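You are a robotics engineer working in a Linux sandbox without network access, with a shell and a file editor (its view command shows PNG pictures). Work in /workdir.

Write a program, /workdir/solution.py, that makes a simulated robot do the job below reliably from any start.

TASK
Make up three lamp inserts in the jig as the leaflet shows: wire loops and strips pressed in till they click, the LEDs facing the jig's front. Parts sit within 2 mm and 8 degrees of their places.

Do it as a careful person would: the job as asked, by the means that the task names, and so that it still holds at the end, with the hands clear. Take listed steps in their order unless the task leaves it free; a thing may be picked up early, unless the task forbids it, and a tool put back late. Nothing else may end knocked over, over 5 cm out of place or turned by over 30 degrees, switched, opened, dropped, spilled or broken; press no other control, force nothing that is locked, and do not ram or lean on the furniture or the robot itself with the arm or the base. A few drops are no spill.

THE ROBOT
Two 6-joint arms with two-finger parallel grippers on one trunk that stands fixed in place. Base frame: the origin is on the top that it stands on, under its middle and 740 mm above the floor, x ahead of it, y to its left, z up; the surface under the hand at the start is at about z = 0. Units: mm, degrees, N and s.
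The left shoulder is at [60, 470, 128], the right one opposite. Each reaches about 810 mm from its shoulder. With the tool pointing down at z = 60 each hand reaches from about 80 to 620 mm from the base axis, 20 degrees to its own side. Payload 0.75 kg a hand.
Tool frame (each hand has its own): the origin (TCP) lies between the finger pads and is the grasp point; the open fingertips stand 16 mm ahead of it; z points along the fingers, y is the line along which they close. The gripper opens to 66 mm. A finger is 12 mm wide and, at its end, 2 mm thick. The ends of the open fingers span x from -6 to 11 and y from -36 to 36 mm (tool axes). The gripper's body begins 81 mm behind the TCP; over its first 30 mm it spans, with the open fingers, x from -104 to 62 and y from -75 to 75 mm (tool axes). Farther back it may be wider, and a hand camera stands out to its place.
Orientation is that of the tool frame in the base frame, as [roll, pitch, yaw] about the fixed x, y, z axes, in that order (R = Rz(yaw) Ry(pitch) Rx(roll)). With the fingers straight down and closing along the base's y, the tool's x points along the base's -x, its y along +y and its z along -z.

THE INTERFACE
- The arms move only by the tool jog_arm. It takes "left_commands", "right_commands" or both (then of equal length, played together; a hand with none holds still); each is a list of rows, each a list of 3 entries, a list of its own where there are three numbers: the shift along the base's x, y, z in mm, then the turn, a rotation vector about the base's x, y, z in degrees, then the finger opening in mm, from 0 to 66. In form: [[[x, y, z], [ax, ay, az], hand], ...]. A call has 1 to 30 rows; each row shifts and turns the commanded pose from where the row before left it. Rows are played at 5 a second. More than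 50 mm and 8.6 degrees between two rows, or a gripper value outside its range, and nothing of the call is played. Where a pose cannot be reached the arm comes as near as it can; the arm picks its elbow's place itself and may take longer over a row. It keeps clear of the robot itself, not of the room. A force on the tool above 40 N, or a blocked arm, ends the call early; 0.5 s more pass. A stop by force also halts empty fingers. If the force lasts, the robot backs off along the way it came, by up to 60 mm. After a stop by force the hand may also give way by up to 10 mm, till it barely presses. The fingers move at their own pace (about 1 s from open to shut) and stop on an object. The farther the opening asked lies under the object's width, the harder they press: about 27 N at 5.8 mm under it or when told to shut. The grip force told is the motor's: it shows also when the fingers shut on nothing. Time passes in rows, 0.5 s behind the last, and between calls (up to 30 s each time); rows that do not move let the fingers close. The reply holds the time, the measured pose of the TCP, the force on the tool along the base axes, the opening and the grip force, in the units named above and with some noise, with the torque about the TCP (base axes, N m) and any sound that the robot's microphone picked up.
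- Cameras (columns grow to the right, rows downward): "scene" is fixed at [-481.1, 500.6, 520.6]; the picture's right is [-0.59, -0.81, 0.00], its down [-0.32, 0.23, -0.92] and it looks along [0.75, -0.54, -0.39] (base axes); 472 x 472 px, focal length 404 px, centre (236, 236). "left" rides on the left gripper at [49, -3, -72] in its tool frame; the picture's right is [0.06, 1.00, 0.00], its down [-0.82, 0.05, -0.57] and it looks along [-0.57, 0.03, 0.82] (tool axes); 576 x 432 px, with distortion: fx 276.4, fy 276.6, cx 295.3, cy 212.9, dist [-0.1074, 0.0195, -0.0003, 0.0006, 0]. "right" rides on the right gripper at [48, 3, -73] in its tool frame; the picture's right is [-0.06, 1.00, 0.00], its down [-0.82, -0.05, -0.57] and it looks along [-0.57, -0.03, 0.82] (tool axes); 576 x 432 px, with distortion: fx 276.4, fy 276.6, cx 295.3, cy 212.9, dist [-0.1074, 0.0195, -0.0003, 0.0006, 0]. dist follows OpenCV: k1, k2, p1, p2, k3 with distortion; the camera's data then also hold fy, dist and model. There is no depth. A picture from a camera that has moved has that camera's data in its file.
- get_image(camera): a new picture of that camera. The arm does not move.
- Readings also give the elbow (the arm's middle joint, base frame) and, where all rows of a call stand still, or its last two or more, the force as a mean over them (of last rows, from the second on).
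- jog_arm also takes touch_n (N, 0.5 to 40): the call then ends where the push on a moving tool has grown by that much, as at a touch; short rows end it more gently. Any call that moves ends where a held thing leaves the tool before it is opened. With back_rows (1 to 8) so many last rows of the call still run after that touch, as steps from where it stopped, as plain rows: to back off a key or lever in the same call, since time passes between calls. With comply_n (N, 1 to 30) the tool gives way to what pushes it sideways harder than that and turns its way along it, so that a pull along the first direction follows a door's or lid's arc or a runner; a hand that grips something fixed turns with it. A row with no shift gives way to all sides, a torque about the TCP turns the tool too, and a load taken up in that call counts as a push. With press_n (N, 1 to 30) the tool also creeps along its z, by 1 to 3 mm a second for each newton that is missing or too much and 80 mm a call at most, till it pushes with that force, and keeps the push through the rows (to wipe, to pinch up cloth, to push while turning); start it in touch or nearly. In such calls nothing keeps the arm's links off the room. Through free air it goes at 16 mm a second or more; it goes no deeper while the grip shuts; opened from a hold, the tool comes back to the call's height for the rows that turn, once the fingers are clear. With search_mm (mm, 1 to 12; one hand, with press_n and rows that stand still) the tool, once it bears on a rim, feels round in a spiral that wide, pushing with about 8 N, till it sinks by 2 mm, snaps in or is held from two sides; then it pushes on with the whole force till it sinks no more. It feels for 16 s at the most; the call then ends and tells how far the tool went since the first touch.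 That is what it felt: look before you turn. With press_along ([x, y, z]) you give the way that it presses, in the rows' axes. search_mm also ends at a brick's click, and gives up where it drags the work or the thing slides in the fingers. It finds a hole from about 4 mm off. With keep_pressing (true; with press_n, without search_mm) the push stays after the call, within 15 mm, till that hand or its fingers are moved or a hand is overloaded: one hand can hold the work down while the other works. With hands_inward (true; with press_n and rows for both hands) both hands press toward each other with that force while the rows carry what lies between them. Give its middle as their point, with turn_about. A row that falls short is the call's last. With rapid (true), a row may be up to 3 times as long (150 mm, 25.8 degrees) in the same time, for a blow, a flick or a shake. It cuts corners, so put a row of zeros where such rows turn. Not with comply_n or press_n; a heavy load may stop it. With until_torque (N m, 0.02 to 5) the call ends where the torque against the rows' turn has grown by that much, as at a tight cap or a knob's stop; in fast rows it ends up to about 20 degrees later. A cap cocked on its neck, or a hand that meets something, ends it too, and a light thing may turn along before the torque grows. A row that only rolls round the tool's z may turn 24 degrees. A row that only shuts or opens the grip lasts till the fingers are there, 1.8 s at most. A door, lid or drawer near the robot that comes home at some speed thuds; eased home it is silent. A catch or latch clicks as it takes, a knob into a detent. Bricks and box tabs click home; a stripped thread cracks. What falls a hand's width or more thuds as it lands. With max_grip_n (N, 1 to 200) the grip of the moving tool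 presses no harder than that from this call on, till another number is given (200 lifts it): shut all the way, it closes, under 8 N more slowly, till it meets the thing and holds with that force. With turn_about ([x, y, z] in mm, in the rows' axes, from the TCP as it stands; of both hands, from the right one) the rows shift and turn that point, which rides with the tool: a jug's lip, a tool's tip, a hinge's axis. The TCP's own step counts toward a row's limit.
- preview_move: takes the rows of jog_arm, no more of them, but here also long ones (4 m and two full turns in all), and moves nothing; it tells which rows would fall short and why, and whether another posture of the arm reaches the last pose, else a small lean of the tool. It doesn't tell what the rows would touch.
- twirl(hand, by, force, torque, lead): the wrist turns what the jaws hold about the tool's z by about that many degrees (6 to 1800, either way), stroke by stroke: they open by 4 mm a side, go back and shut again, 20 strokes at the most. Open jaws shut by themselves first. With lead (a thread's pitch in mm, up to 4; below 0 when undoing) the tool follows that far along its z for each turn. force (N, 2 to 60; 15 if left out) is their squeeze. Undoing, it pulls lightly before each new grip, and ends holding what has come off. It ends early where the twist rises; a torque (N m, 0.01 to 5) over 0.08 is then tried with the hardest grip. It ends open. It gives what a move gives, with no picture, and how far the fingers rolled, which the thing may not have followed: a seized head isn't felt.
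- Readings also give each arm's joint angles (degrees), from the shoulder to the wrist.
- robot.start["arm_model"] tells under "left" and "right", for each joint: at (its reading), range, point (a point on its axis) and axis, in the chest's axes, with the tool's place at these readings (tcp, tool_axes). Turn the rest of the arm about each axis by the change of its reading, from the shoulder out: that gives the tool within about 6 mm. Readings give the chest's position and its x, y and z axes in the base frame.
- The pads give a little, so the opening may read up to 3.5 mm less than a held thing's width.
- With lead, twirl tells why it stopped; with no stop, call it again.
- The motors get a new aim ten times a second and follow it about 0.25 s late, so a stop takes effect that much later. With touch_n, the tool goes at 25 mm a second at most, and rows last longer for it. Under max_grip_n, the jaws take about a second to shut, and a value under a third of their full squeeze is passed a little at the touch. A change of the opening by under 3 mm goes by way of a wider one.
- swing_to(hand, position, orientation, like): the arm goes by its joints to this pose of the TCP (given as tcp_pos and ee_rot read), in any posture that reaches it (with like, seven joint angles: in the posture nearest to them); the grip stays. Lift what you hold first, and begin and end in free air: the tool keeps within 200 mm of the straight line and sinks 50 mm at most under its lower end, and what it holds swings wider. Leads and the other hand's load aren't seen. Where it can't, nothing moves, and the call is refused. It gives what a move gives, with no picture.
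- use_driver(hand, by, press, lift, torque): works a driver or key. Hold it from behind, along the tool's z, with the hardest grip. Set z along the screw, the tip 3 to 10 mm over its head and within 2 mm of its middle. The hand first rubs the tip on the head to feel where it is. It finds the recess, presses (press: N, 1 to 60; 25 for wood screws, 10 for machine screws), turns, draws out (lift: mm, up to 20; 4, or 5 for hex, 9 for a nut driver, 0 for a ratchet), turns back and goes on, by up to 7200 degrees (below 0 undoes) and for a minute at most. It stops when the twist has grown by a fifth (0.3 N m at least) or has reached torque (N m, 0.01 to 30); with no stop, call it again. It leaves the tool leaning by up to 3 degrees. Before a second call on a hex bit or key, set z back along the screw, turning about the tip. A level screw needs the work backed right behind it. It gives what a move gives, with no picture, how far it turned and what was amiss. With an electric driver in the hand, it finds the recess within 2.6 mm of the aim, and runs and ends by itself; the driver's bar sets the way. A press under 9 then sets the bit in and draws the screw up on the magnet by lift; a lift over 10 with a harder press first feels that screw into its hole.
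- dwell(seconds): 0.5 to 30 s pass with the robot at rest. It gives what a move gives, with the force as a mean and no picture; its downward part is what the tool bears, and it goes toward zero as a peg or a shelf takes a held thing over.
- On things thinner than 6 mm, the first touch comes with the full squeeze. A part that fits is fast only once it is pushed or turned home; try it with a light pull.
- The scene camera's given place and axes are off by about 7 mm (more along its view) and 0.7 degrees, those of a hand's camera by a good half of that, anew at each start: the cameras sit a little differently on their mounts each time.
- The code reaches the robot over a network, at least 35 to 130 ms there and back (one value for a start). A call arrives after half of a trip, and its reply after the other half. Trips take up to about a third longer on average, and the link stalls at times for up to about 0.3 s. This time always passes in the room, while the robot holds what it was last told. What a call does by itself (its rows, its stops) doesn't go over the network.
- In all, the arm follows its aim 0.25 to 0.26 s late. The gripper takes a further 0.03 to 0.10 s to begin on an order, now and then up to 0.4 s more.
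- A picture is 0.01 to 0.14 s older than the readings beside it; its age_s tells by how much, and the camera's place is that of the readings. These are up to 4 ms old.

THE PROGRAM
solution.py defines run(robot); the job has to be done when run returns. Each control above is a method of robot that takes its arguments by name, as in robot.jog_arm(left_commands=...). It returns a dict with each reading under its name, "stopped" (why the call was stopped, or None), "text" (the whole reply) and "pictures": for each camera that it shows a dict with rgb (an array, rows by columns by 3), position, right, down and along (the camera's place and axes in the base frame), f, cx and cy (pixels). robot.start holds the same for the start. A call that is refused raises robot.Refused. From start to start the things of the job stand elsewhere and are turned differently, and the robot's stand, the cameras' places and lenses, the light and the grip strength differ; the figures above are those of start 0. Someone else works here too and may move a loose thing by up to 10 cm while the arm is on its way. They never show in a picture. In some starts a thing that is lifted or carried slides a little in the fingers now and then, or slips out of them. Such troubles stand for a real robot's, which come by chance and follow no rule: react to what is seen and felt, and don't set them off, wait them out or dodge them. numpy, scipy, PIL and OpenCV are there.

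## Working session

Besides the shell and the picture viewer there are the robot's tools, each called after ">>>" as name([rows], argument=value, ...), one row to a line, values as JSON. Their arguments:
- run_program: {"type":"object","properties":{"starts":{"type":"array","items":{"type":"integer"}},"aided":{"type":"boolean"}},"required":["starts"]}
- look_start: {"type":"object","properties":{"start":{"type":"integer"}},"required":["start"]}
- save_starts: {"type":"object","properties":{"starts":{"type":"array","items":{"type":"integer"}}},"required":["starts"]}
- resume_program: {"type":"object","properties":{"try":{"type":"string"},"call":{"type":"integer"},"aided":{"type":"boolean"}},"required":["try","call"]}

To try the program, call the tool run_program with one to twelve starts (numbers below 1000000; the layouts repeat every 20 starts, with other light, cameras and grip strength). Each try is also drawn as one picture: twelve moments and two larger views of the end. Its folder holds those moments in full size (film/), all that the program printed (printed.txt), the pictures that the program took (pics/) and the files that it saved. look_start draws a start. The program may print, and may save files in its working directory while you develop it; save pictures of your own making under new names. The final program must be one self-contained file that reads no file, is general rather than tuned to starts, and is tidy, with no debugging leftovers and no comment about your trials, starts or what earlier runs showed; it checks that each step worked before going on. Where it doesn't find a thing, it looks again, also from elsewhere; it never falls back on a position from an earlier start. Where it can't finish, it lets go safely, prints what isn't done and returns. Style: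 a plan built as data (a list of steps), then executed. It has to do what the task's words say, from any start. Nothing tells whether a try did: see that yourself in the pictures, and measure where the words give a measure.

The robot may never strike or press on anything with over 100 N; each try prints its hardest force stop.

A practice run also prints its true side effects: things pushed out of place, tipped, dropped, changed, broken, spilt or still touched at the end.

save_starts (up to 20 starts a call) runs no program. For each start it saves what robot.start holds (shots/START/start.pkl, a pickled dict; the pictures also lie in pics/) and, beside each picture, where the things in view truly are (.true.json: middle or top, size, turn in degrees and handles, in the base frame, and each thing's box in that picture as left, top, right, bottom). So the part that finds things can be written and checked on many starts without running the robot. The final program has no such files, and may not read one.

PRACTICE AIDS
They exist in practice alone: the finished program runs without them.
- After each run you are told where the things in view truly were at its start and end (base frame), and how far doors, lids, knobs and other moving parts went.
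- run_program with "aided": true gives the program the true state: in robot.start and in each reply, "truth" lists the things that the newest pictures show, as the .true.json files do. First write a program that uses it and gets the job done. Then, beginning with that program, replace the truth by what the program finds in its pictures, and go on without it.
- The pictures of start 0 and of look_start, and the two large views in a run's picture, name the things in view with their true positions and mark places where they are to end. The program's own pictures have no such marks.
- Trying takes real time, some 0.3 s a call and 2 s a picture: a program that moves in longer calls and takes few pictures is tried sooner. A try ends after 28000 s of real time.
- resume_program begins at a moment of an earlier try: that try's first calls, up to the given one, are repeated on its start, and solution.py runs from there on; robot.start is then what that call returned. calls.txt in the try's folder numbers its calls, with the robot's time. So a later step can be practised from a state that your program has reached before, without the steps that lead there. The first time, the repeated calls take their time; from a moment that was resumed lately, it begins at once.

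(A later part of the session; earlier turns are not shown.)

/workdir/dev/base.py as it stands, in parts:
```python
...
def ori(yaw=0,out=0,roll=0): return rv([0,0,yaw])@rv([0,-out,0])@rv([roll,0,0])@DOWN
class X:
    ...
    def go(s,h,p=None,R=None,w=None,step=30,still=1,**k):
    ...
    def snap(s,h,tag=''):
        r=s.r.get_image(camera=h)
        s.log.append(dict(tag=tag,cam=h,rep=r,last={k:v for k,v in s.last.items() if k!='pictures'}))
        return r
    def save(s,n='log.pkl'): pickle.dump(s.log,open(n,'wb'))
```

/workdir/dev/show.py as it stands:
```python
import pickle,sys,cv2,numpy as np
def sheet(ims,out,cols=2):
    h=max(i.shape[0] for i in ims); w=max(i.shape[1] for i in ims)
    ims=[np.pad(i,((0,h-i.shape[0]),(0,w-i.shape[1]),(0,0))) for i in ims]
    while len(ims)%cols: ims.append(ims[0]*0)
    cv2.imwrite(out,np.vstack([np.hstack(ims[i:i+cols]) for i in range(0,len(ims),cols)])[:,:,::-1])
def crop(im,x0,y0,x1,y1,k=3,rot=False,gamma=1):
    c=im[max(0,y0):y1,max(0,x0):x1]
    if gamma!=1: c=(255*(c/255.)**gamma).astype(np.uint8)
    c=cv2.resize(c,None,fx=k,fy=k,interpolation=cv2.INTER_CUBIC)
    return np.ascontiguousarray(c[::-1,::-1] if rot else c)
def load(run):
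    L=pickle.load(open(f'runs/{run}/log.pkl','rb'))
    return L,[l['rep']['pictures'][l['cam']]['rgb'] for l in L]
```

View /workdir/view/a.png

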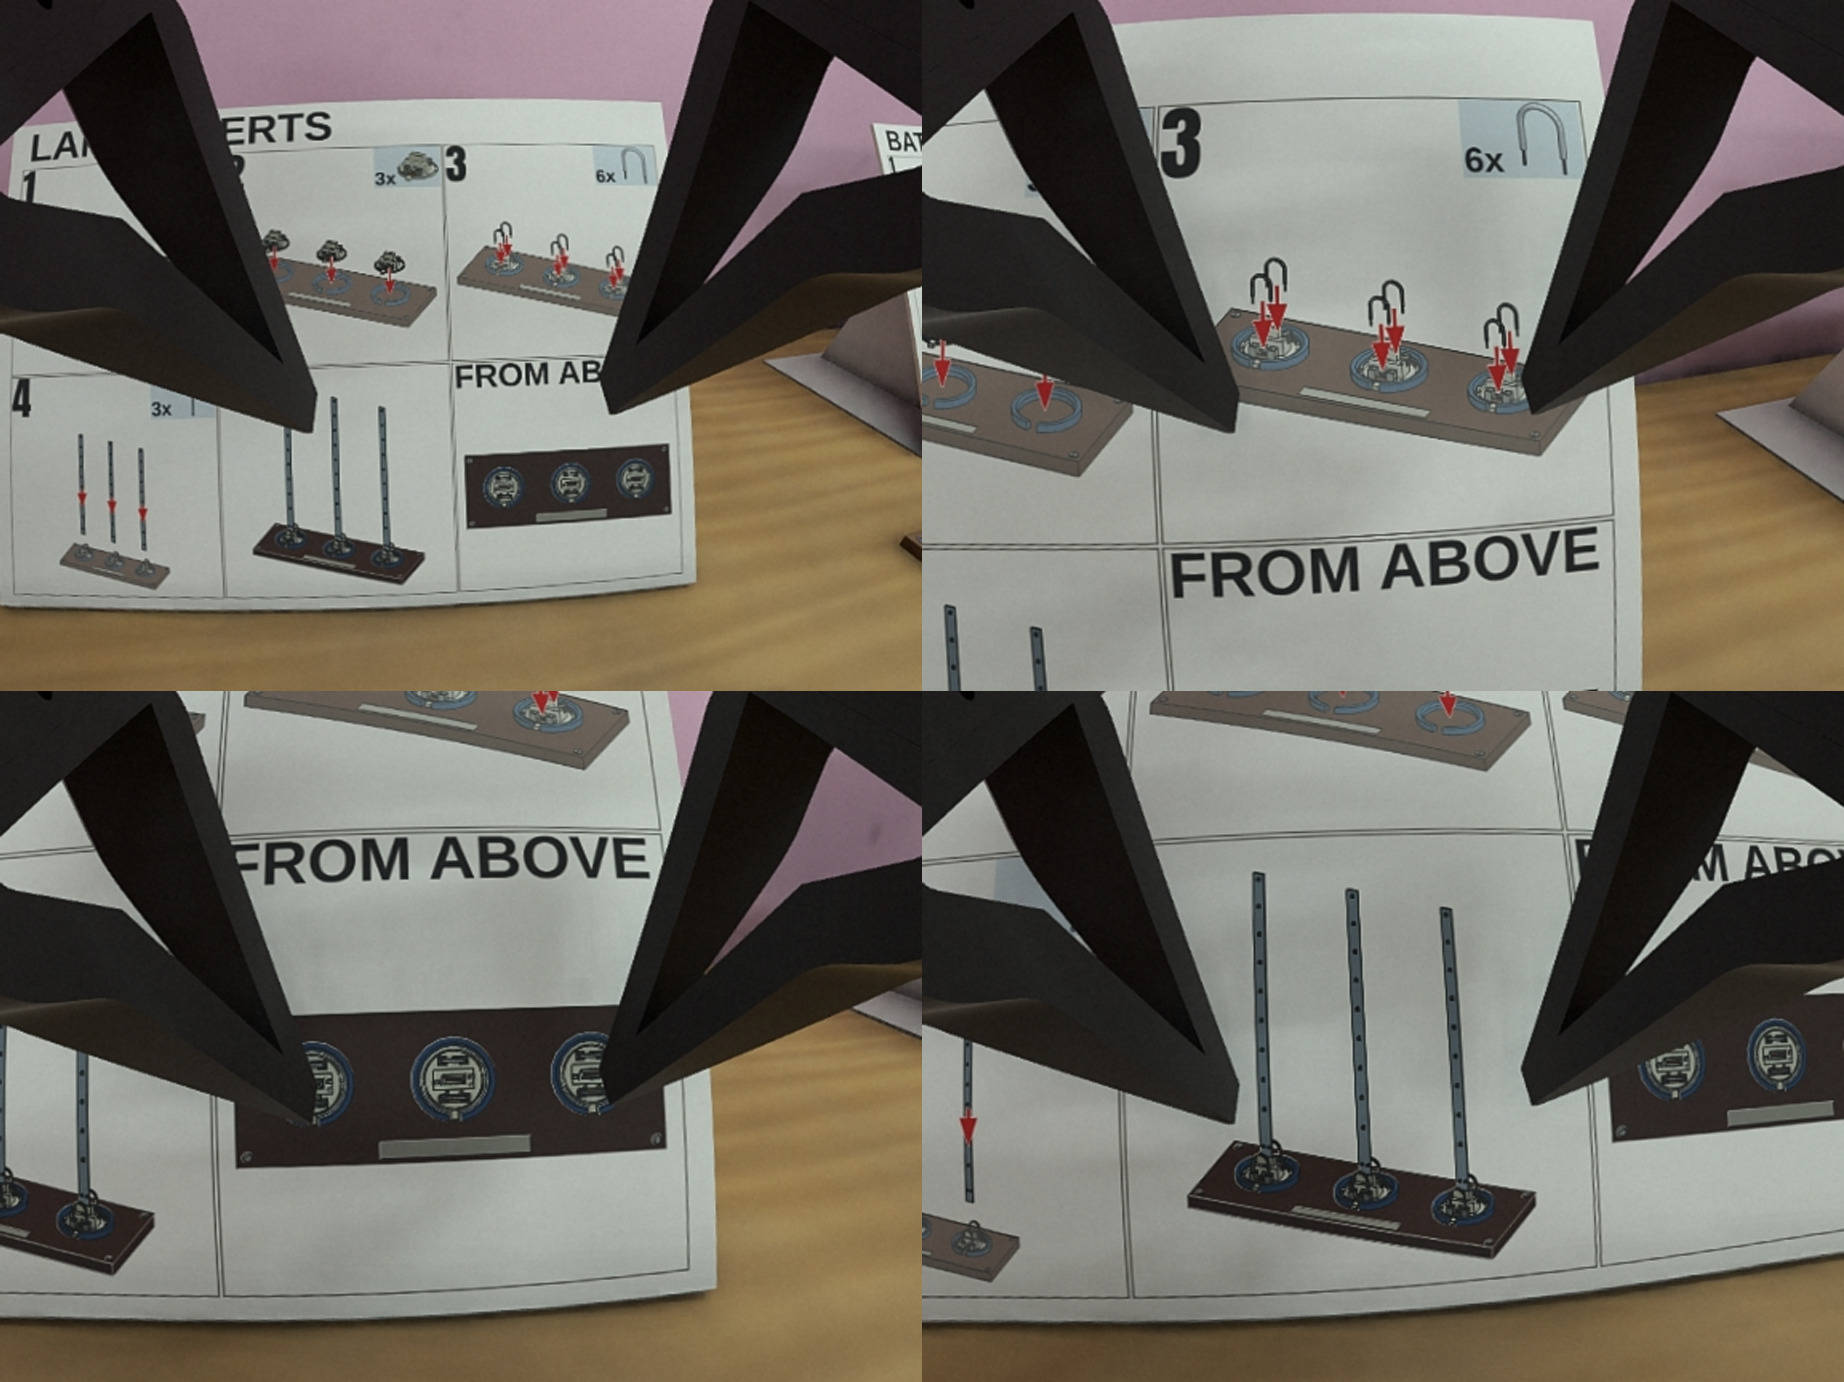

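View /workdir/view/b.png

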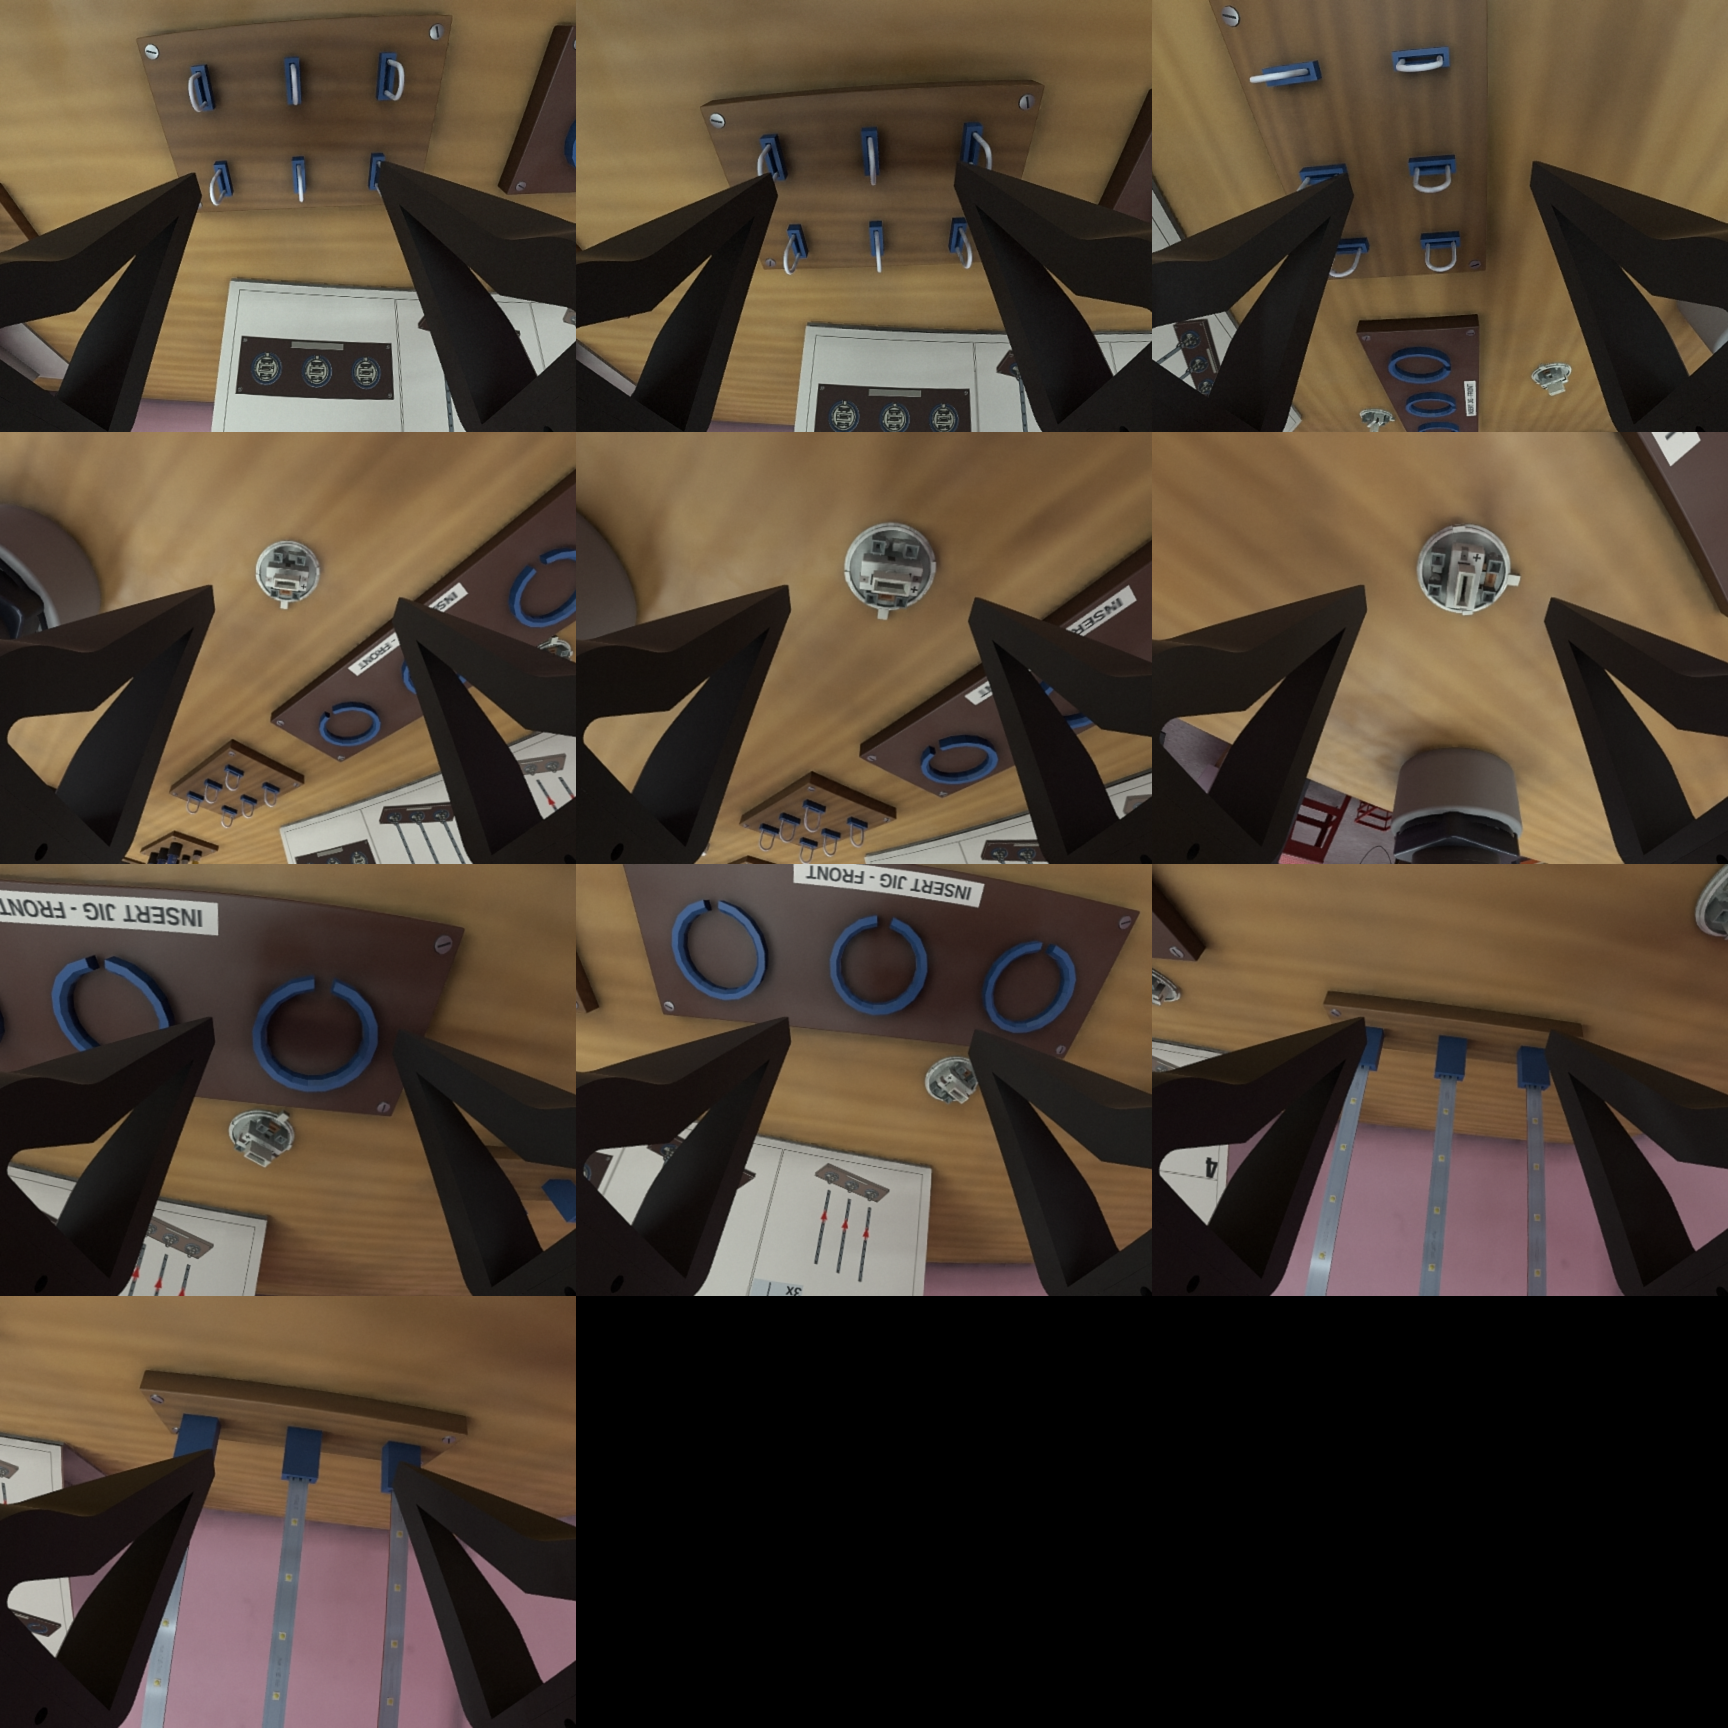

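```bash
cd /workdir; python3 -c "
exec(open('dev/show.py').read())
L,I=load('004_start4')
sheet([crop(I[10],255,80,375,200,6),crop(I[11],255,80,375,200,6),crop(I[2],235,130,355,250,6,True),crop(I[8],215,130,335,250,6),crop(I[1],130,310,250,430,6,True),crop(I[12],200,200,320,320,6)],'view/a.png',3)
"
```

```text
(no output)
```

View /workdir/view/a.png

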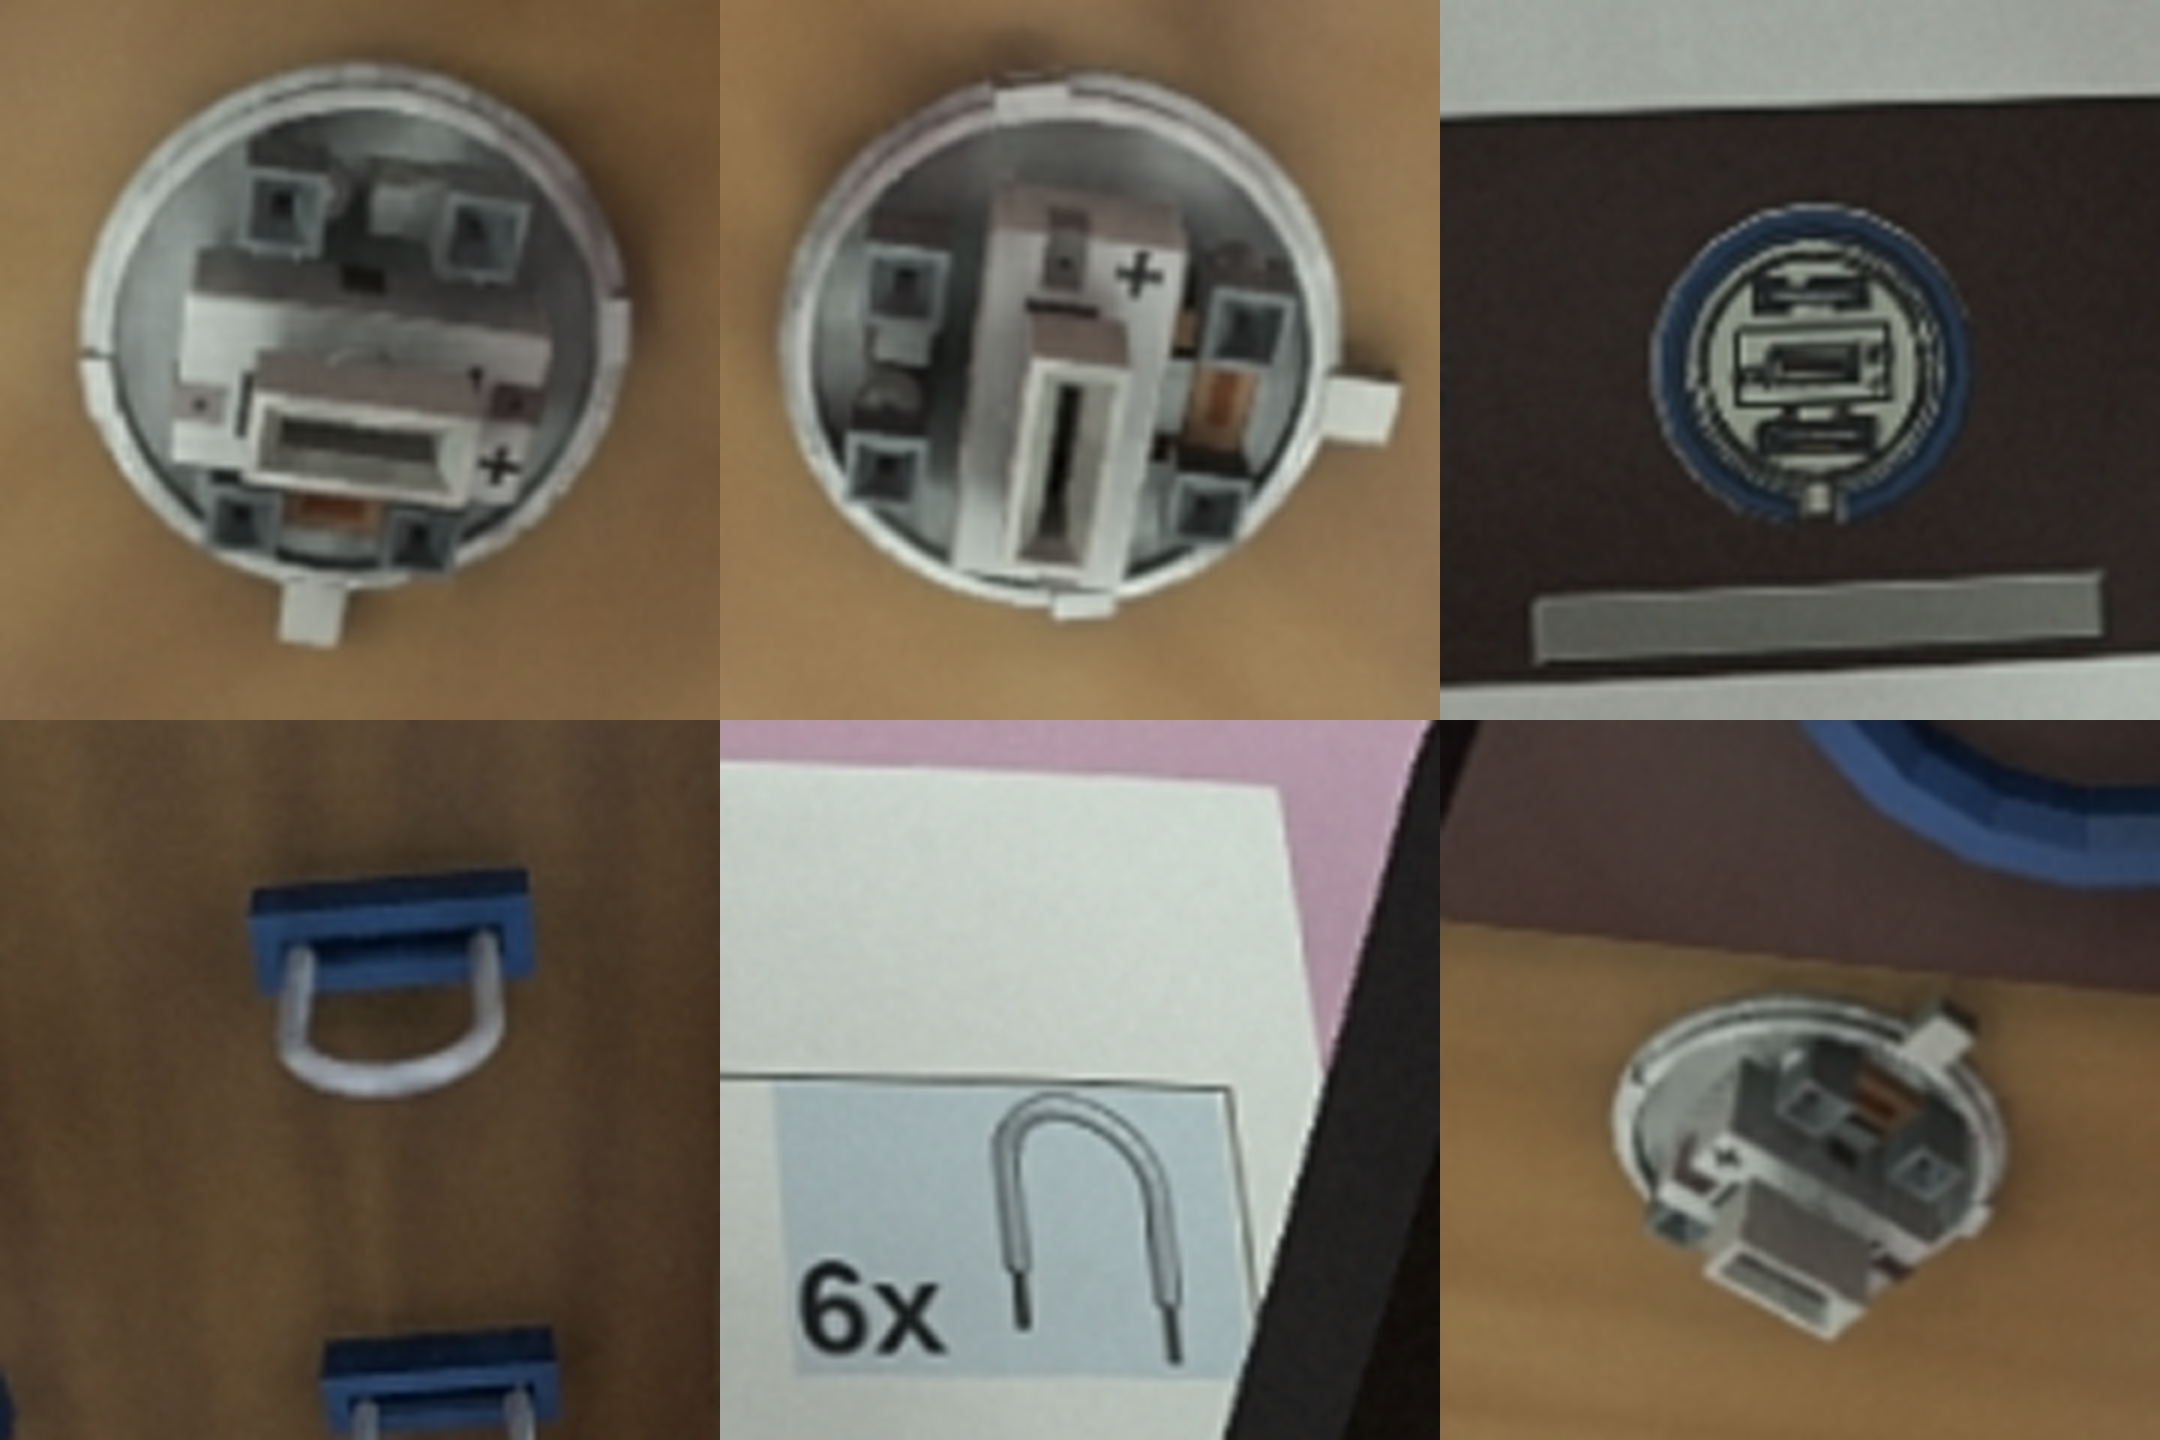

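```bash
cd /workdir; cat >> dev/kin.py <<'E'
def look(target,yaw,out,dist,roll=0,up=0):
    R=ori(yaw,out,roll)
    al=R@np.array([-0.57,0,0.82]); dn=R@np.array([-0.82,0,-0.57])
    d=al*np.cos(np.radians(up))-dn*np.sin(np.radians(up))
    cam=np.array(target,float)-d*dist
    return cam-R@np.array([49,0,-72.]),R
E
cat > dev/e2.py <<'E'
def run(robot):
    x=X(robot)
    h='left'
    def v(t,yaw,out,dist,tag,roll=0,up=0):
        p,R=look(t,yaw,out,dist,roll,up)
        tip=p+R[:,2]*16
        if tip[2]<(28 if tag=='cap' else 45): print('low',tip); return
        if x.go(h,p,R,still=2): x.snap(h,tag)
    x.go('right',[300,-300,250],ori(0))
    x.go(h,[200,300,200],ori(-45,0))
    c=[140,122,10]
    for a in [(-55,-20,125,0,0),(-55,0,135,0,15),(-55,0,115,0,22),(-55,25,120,0,15),(-55,40,85,0,26),(-100,35,90,0,26),(-100,0,115,0,22),(-145,0,115,0,22),(-145,35,90,0,26),(-190,0,115,0,22),(-190,30,90,0,26),(-225,0,115,0,22),(-145,-20,125,0,0),(-55,0,135,0,15),(-10,0,115,0,22),(-10,20,100,0,26),(35,0,115,0,22),(35,-20,125,0,0),(80,-15,125,0,10),(35,-20,125,0,0)]:
        v(c,*a[:3],'cap',*a[3:])
    x.go(h,[200,250,120],ori(-20,0))
    c=[265,150,15]
    for a in [(0,0,230,0,20),(0,-15,230,0,10),(-45,0,230,0,20),(-90,0,250,0,20),(-90,25,200,0,15),(-135,0,230,0,20),(-180,0,200,0,20),(-90,0,160,0,20),(-45,20,170,0,20),(0,20,170,0,20),(0,0,150,0,20),(0,0,170,20,20),(0,0,170,-15,20),(30,0,190,0,20),(0,0,280,0,20)]:
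        v(c,*a[:3],'jig',*a[3:])
    for c in ([265,238,15],[265,62,15]):
        for a in [(0,0,135,0,22),(-45,30,120,0,25),(-90,35,120,0,25),(-90,0,135,0,22)]:
            v(c,*a[:3],'ring',*a[3:])
    x.go(h,[220,300,120],ori(-20,0))
    c=[367,440,25]
    for a in [(0,15,200,0,20),(0,25,150,0,20),(25,20,170,0,20)]:
        v(c,*a[:3],'srack',*a[3:])
    x.go(h,[200,400,150],ori(0,0))
    h='right'
    c=[265,-124,20]
    for a in [(0,0,200,0,20),(0,0,140,0,20),(0,25,140,0,20),(0,35,120,0,25),(45,0,150,0,20),(45,30,130,0,25),(90,0,150,0,20),(90,35,120,0,25),(135,0,150,0,20),(135,25,150,0,20),(180,0,150,0,20),(90,-15,170,0,10)]:
        v(c,*a[:3],'lrack',*a[3:])
    c=[265,62,15]
    for a in [(90,15,170,0,20),(90,35,150,0,20),(45,25,170,0,20),(0,15,170,0,20)]:
        v(c,*a[:3],'ring',*a[3:])
    x.save()
E
cat dev/base.py dev/kin.py dev/e2.py > solution.py
```

```text
(no output)
```

>>> run_program(starts=[4])

```text
start 4: the program ran to its end; ended at 152 s after 129 calls; force stops 3, the hardest at 52 N; side effects: none; picture: runs/005_start4/film.png
truly, at the start (base frame, mm): switch cap middle [346.0, 219.0, 11.0], turned 146.0 degrees; switch cap middle [241.0, 549.0, 11.0], turned 97.0 degrees; switch cap middle [140.0, 122.0, 11.0], turned -55.0 degrees; wire loop middle [239.0, -79.0, 24.0], turned -90.0 degrees; wire loop middle [239.0, -124.0, 24.0], turned -90.0 degrees; light strip middle [367.0, 498.0, 156.0], turned 180.0 degrees; wire loop middle [239.0, -169.0, 24.0], turned -90.0 degrees; wire loop middle [291.0, -79.0, 24.0], turned -90.0 degrees; light strip middle [367.0, 440.0, 156.0], turned 180.0 degrees; wire loop middle [291.0, -124.0, 24.0], turned -90.0 degrees; wire loop middle [291.0, -171.0, 24.0], turned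 -90.0 degrees; light strip middle [367.0, 382.0, 156.0], turned 180.0 degrees; insert leaflet middle [518.0, 5.0, 133.0], turned -98.0 degrees; led stick middle [357.0, -382.0, 44.0], turned -90.0 degrees; battery middle [313.0, -382.0, 35.0], turned -90.0 degrees; white knob middle [220.0, -360.0, 8.0], turned -90.0 degrees
truly, at the end (base frame, mm): switch cap middle [346.0, 219.0, 11.0], turned 146.0 degrees; switch cap middle [241.0, 549.0, 11.0], turned 97.0 degrees; switch cap middle [140.0, 122.0, 11.0], turned -55.0 degrees; wire loop middle [239.0, -79.0, 24.0], turned -90.0 degrees; wire loop middle [239.0, -124.0, 24.0], turned -90.0 degrees; light strip middle [367.0, 498.0, 156.0], turned 180.0 degrees; wire loop middle [239.0, -169.0, 24.0], turned -90.0 degrees; wire loop middle [291.0, -79.0, 24.0], turned -90.0 degrees; light strip middle [367.0, 440.0, 156.0], turned 180.0 degrees; wire loop middle [291.0, -124.0, 24.0], turned -90.0 degrees; wire loop middle [291.0, -171.0, 24.0], turned -90.0 degrees; light strip middle [365.0, 382.0, 156.0], turned -180.0 degrees; insert leaflet middle [518.0, 5.0, 133.0], turned -98.0 degrees
.    2.3 ] [-0.   0.2  0.3] F [-2.9, -4.8, -0.9] w 65.9 None ['stops so far: 3, the hardest at 52 N']
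right t 119.3 cmd [ 278.28 -124.     83.17] err [-2.78 -0.7   6.13] [ 0.6 -0.3  0.1] F [0.0, 1.2, 2.9] w 65.9 None ['stops so far: 3, the hardest at 52 N']
right t 121.1 cmd [ 250.34 -124.     82.86] err [-0.14 -3.6  -1.66] [-0.91  0.29  0.48] F [1.5, 5.6, -0.9] w 65.9 None ['stops so far: 3, the hardest at 52 N']
right t 122.5 cmd [ 261.99 -124.     74.15] err [-0.19 -2.7   5.25] [0.33 0.1  0.63] F [0.2, 1.1, 3.0] w 65.9 None ['stops so far: 3, the hardest at 52 N']
right t 125.3 cmd [ 272.58 -116.42   92.82] err [-3.48 -4.98  0.88] [-0.    0.71  0.1 ] F [-5.0, -5.7, -0.7] w 65.9 None ['stops so far: 3, the hardest at 52 N']
right t 127.3 cmd [ 261.7  -127.3    81.88] err [ 1.1  -4.   -1.48] [-0.51  0.76  0.3 ] F [5.5, 6.1, -1.2] w 65.9 None ['stops so far: 3, the hardest at 52 N']
right t 130.0 cmd [ 265.   -113.28   92.82] err [-2.4  -5.42  1.28] [-0.6   1.5  -0.31] F [-4.6, -6.1, -0.6] w 65.9 None ['stops so far: 3, the hardest at 52 N']
right t 132.0 cmd [ 265.   -127.01   74.15] err [-2.4  -2.49 -0.65] [-0.49  1.81  0.75] F [3.5, 5.6, 0.2] w 65.9 None ['stops so far: 3, the hardest at 52 N']
right t 134.8 cmd [ 257.42 -116.42   92.82] err [-1.32 -5.48  1.98] [-1.12  1.99 -0.59] F [-3.2, -6.9, -0.6] w 65.9 None ['stops so far: 3, the hardest at 52 N']
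right t 136.6 cmd [ 279.89 -138.89   90.53] err [ 0.21 -0.81  2.87] [-1.01  1.16  0.32] F [2.0, 2.3, 0.5] w 65.9 None ['stops so far: 3, the hardest at 52 N']
right t 139.2 cmd [ 254.28 -124.     92.82] err [-0.18 -5.5  -1.22] [-2.49  1.51 -0.47] F [-0.1, -1.9, -1.6] w 65.9 None ['stops so far: 3, the hardest at 52 N']
right t 142.8 cmd [ 265.   -124.21  105.06] err [-2.6  -2.69  1.44] [-0.51  1.54  0.58] F [-3.2, -6.5, -0.3] w 65.9 None ['stops so far: 3, the hardest at 52 N']
right t 145.0 cmd [265.    43.58 105.45] err [-0.1  -5.28 -4.55] [-0.89  1.55  0.  ] F [-3.8, -10.5, -0.7] w 65.9 None ['stops so far: 3, the hardest at 52 N']
right t 146.6 cmd [265.    29.01  80.81] err [ -4.    -1.01 -10.61] [-1.4   1.49  0.81] F [4.8, 8.9, -1.8] w 65.9 None ['stops so far: 3, the hardest at 52 N']
right t 149.1 cmd [241.07  38.07 100.88] err [ 0.03 -4.97 -2.78] [-0.58  0.7   0.64] F [-0.9, -8.2, 0.7] w 65.9 None ['stops so far: 3, the hardest at 52 N']
right t 151.6 cmd [246.58  62.   105.45] err [-1.58 -3.7  -3.05] [-0.58 -0.11  1.04] F [-3.3, -11.0, -1.3] w 65.9 None ['stops so far: 3, the hardest at 52 N']
```

```bash
cd /workdir; grep -n -E "stopped|UNREACH|low|reach" runs/005_start4/printed.txt | cut -c1-330; python3 -c "
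exec(open('dev/show.py').read())
L,I=load('005_start4')
print([(i,l['tag']) for i,l in enumerate(L)])
for k in range(0,len(I),30):
    ims=[]
    for i in range(k,min(k+30,len(I))):
        im=cv2.resize(I[i],None,fx=.55,fy=.55,interpolation=cv2.INTER_AREA); cv2.putText(im,str(i),(3,20),0,.7,(255,255,0),2); ims.append(im)
    sheet(ims,f'view/s{k//30}.png',6)
"
```

```text
8:left t 15.0 cmd [136.66 103.07  43.99] err [ 5.24  3.53 -1.79] [-2.41 -0.4  23.73] F [1.6, -3.7, -2.3] w 65.9 None ["left hand out of reach, approached as far as the arm can: row 4 (row 4: the arm can't take that pose from this posture; short by 2.0 mm and 5.0 degrees)"]
48:left t 110.5 cmd [333.69 440.   141.45] err [-26.99 -52.2   -4.25] [ 9.19  0.33 11.57] F [-7.4, -4.2, 1.3] w 65.9 stopped in row 9 (left hand): the force on the tool passed its limit at 45 N (the readings are from after the stop); the commanded pose is now the measured one ['stops so far: 1, the hardest at 45 N', 'stopped in 
49:left t 112.0 cmd [345.94 440.    95.53] err [-11.44 -43.5   26.87] [ 2.61 -1.4  -7.4 ] F [-21.9, 0.3, 2.1] w 65.9 stopped in row 4 (left hand): the force on the tool passed its limit at 52 N (the readings are from after the stop); the commanded pose is now the measured one ['stops so far: 2, the hardest at 52 N', 'stopped in 
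50:left t 113.5 cmd [343.23 428.91 113.5 ] err [-13.03 -42.31  11.2 ] [  2.3   -3.7  -23.23] F [-18.0, -3.4, 4.0] w 65.9 stopped in row 5 (left hand): the force on the tool passed its limit at 45 N (the readings are from after the stop); the commanded pose is now the measured one ['stops so far: 3, the hardest at 52 N', 'stopped
[(0, 'cap'), (1, 'cap'), (2, 'cap'), (3, 'cap'), (4, 'cap'), (5, 'cap'), (6, 'cap'), (7, 'cap'), (8, 'cap'), (9, 'cap'), (10, 'cap'), (11, 'cap'), (12, 'cap'), (13, 'cap'), (14, 'cap'), (15, 'cap'), (16, 'cap'), (17, 'cap'), (18, 'cap'), (19, 'cap'), (20, 'jig'), (21, 'jig'), (22, 'jig'), (23, 'jig'), (24, 'jig'), (25, 'jig'), (26, 'jig'), (27, 'jig'), (28, 'jig'), (29, 'jig'), (30, 'jig'), (31, 'jig'), (32, 'jig'), (33, 'jig'), (34, 'jig'), (35, 'ring'), (36, 'ring'), (37, 'ring'), (38, 'ring'), (39, 'ring'), (40, 'ring'), (41, 'ring'), (42, 'ring'), (43, 'srack'), (44, 'srack'), (45, 'srack'), (46, 'lrack'), (47, 'lrack'), (48, 'lrack'), (49, 'lrack'), (50, 'lrack'), (51, 'lrack'), (52, 'lrack'), (53, 'lrack'), (54, 'lrack'), (55, 'lrack'), (56, 'lrack'), (57, 'lrack'), (58, 'ring'), (59, 'ring'), (60, 'ring'), (61, 'ring')]
```

View /workdir/view/s0.png

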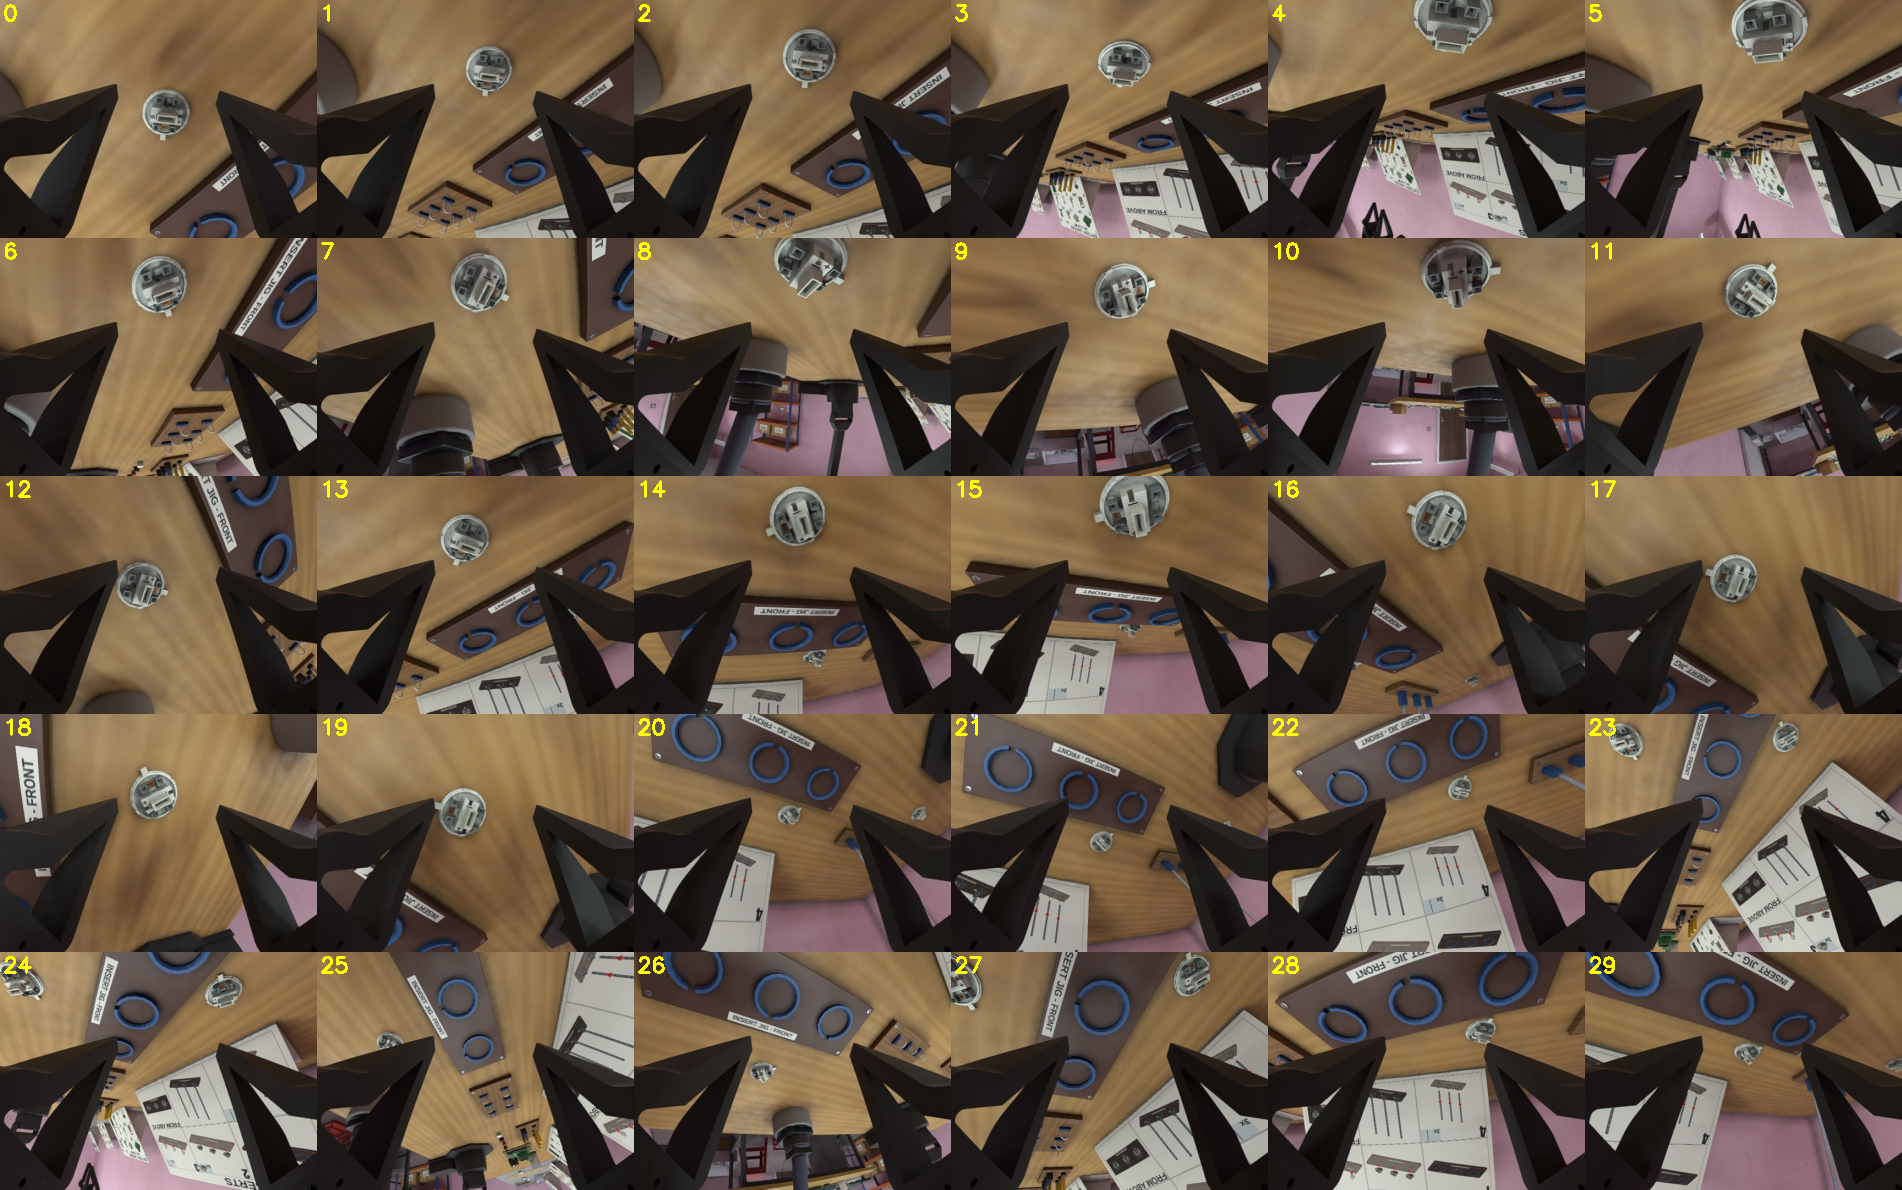

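```bash
cd /workdir; python3 -c "
exec(open('dev/show.py').read())
L,I=load('005_start4')
def c(i,x,y,r=75): return crop(I[i],x-r,max(0,y-r),x+r,max(0,y-r)+2*r,4.2,True,0.8)
sheet([c(3,315,112,60+15),c(5,335,60),c(8,320,50),c(10,345,65),c(15,335,50),c(18,280,145)],'view/a.png',3)
"
```

```text
(no output)
```

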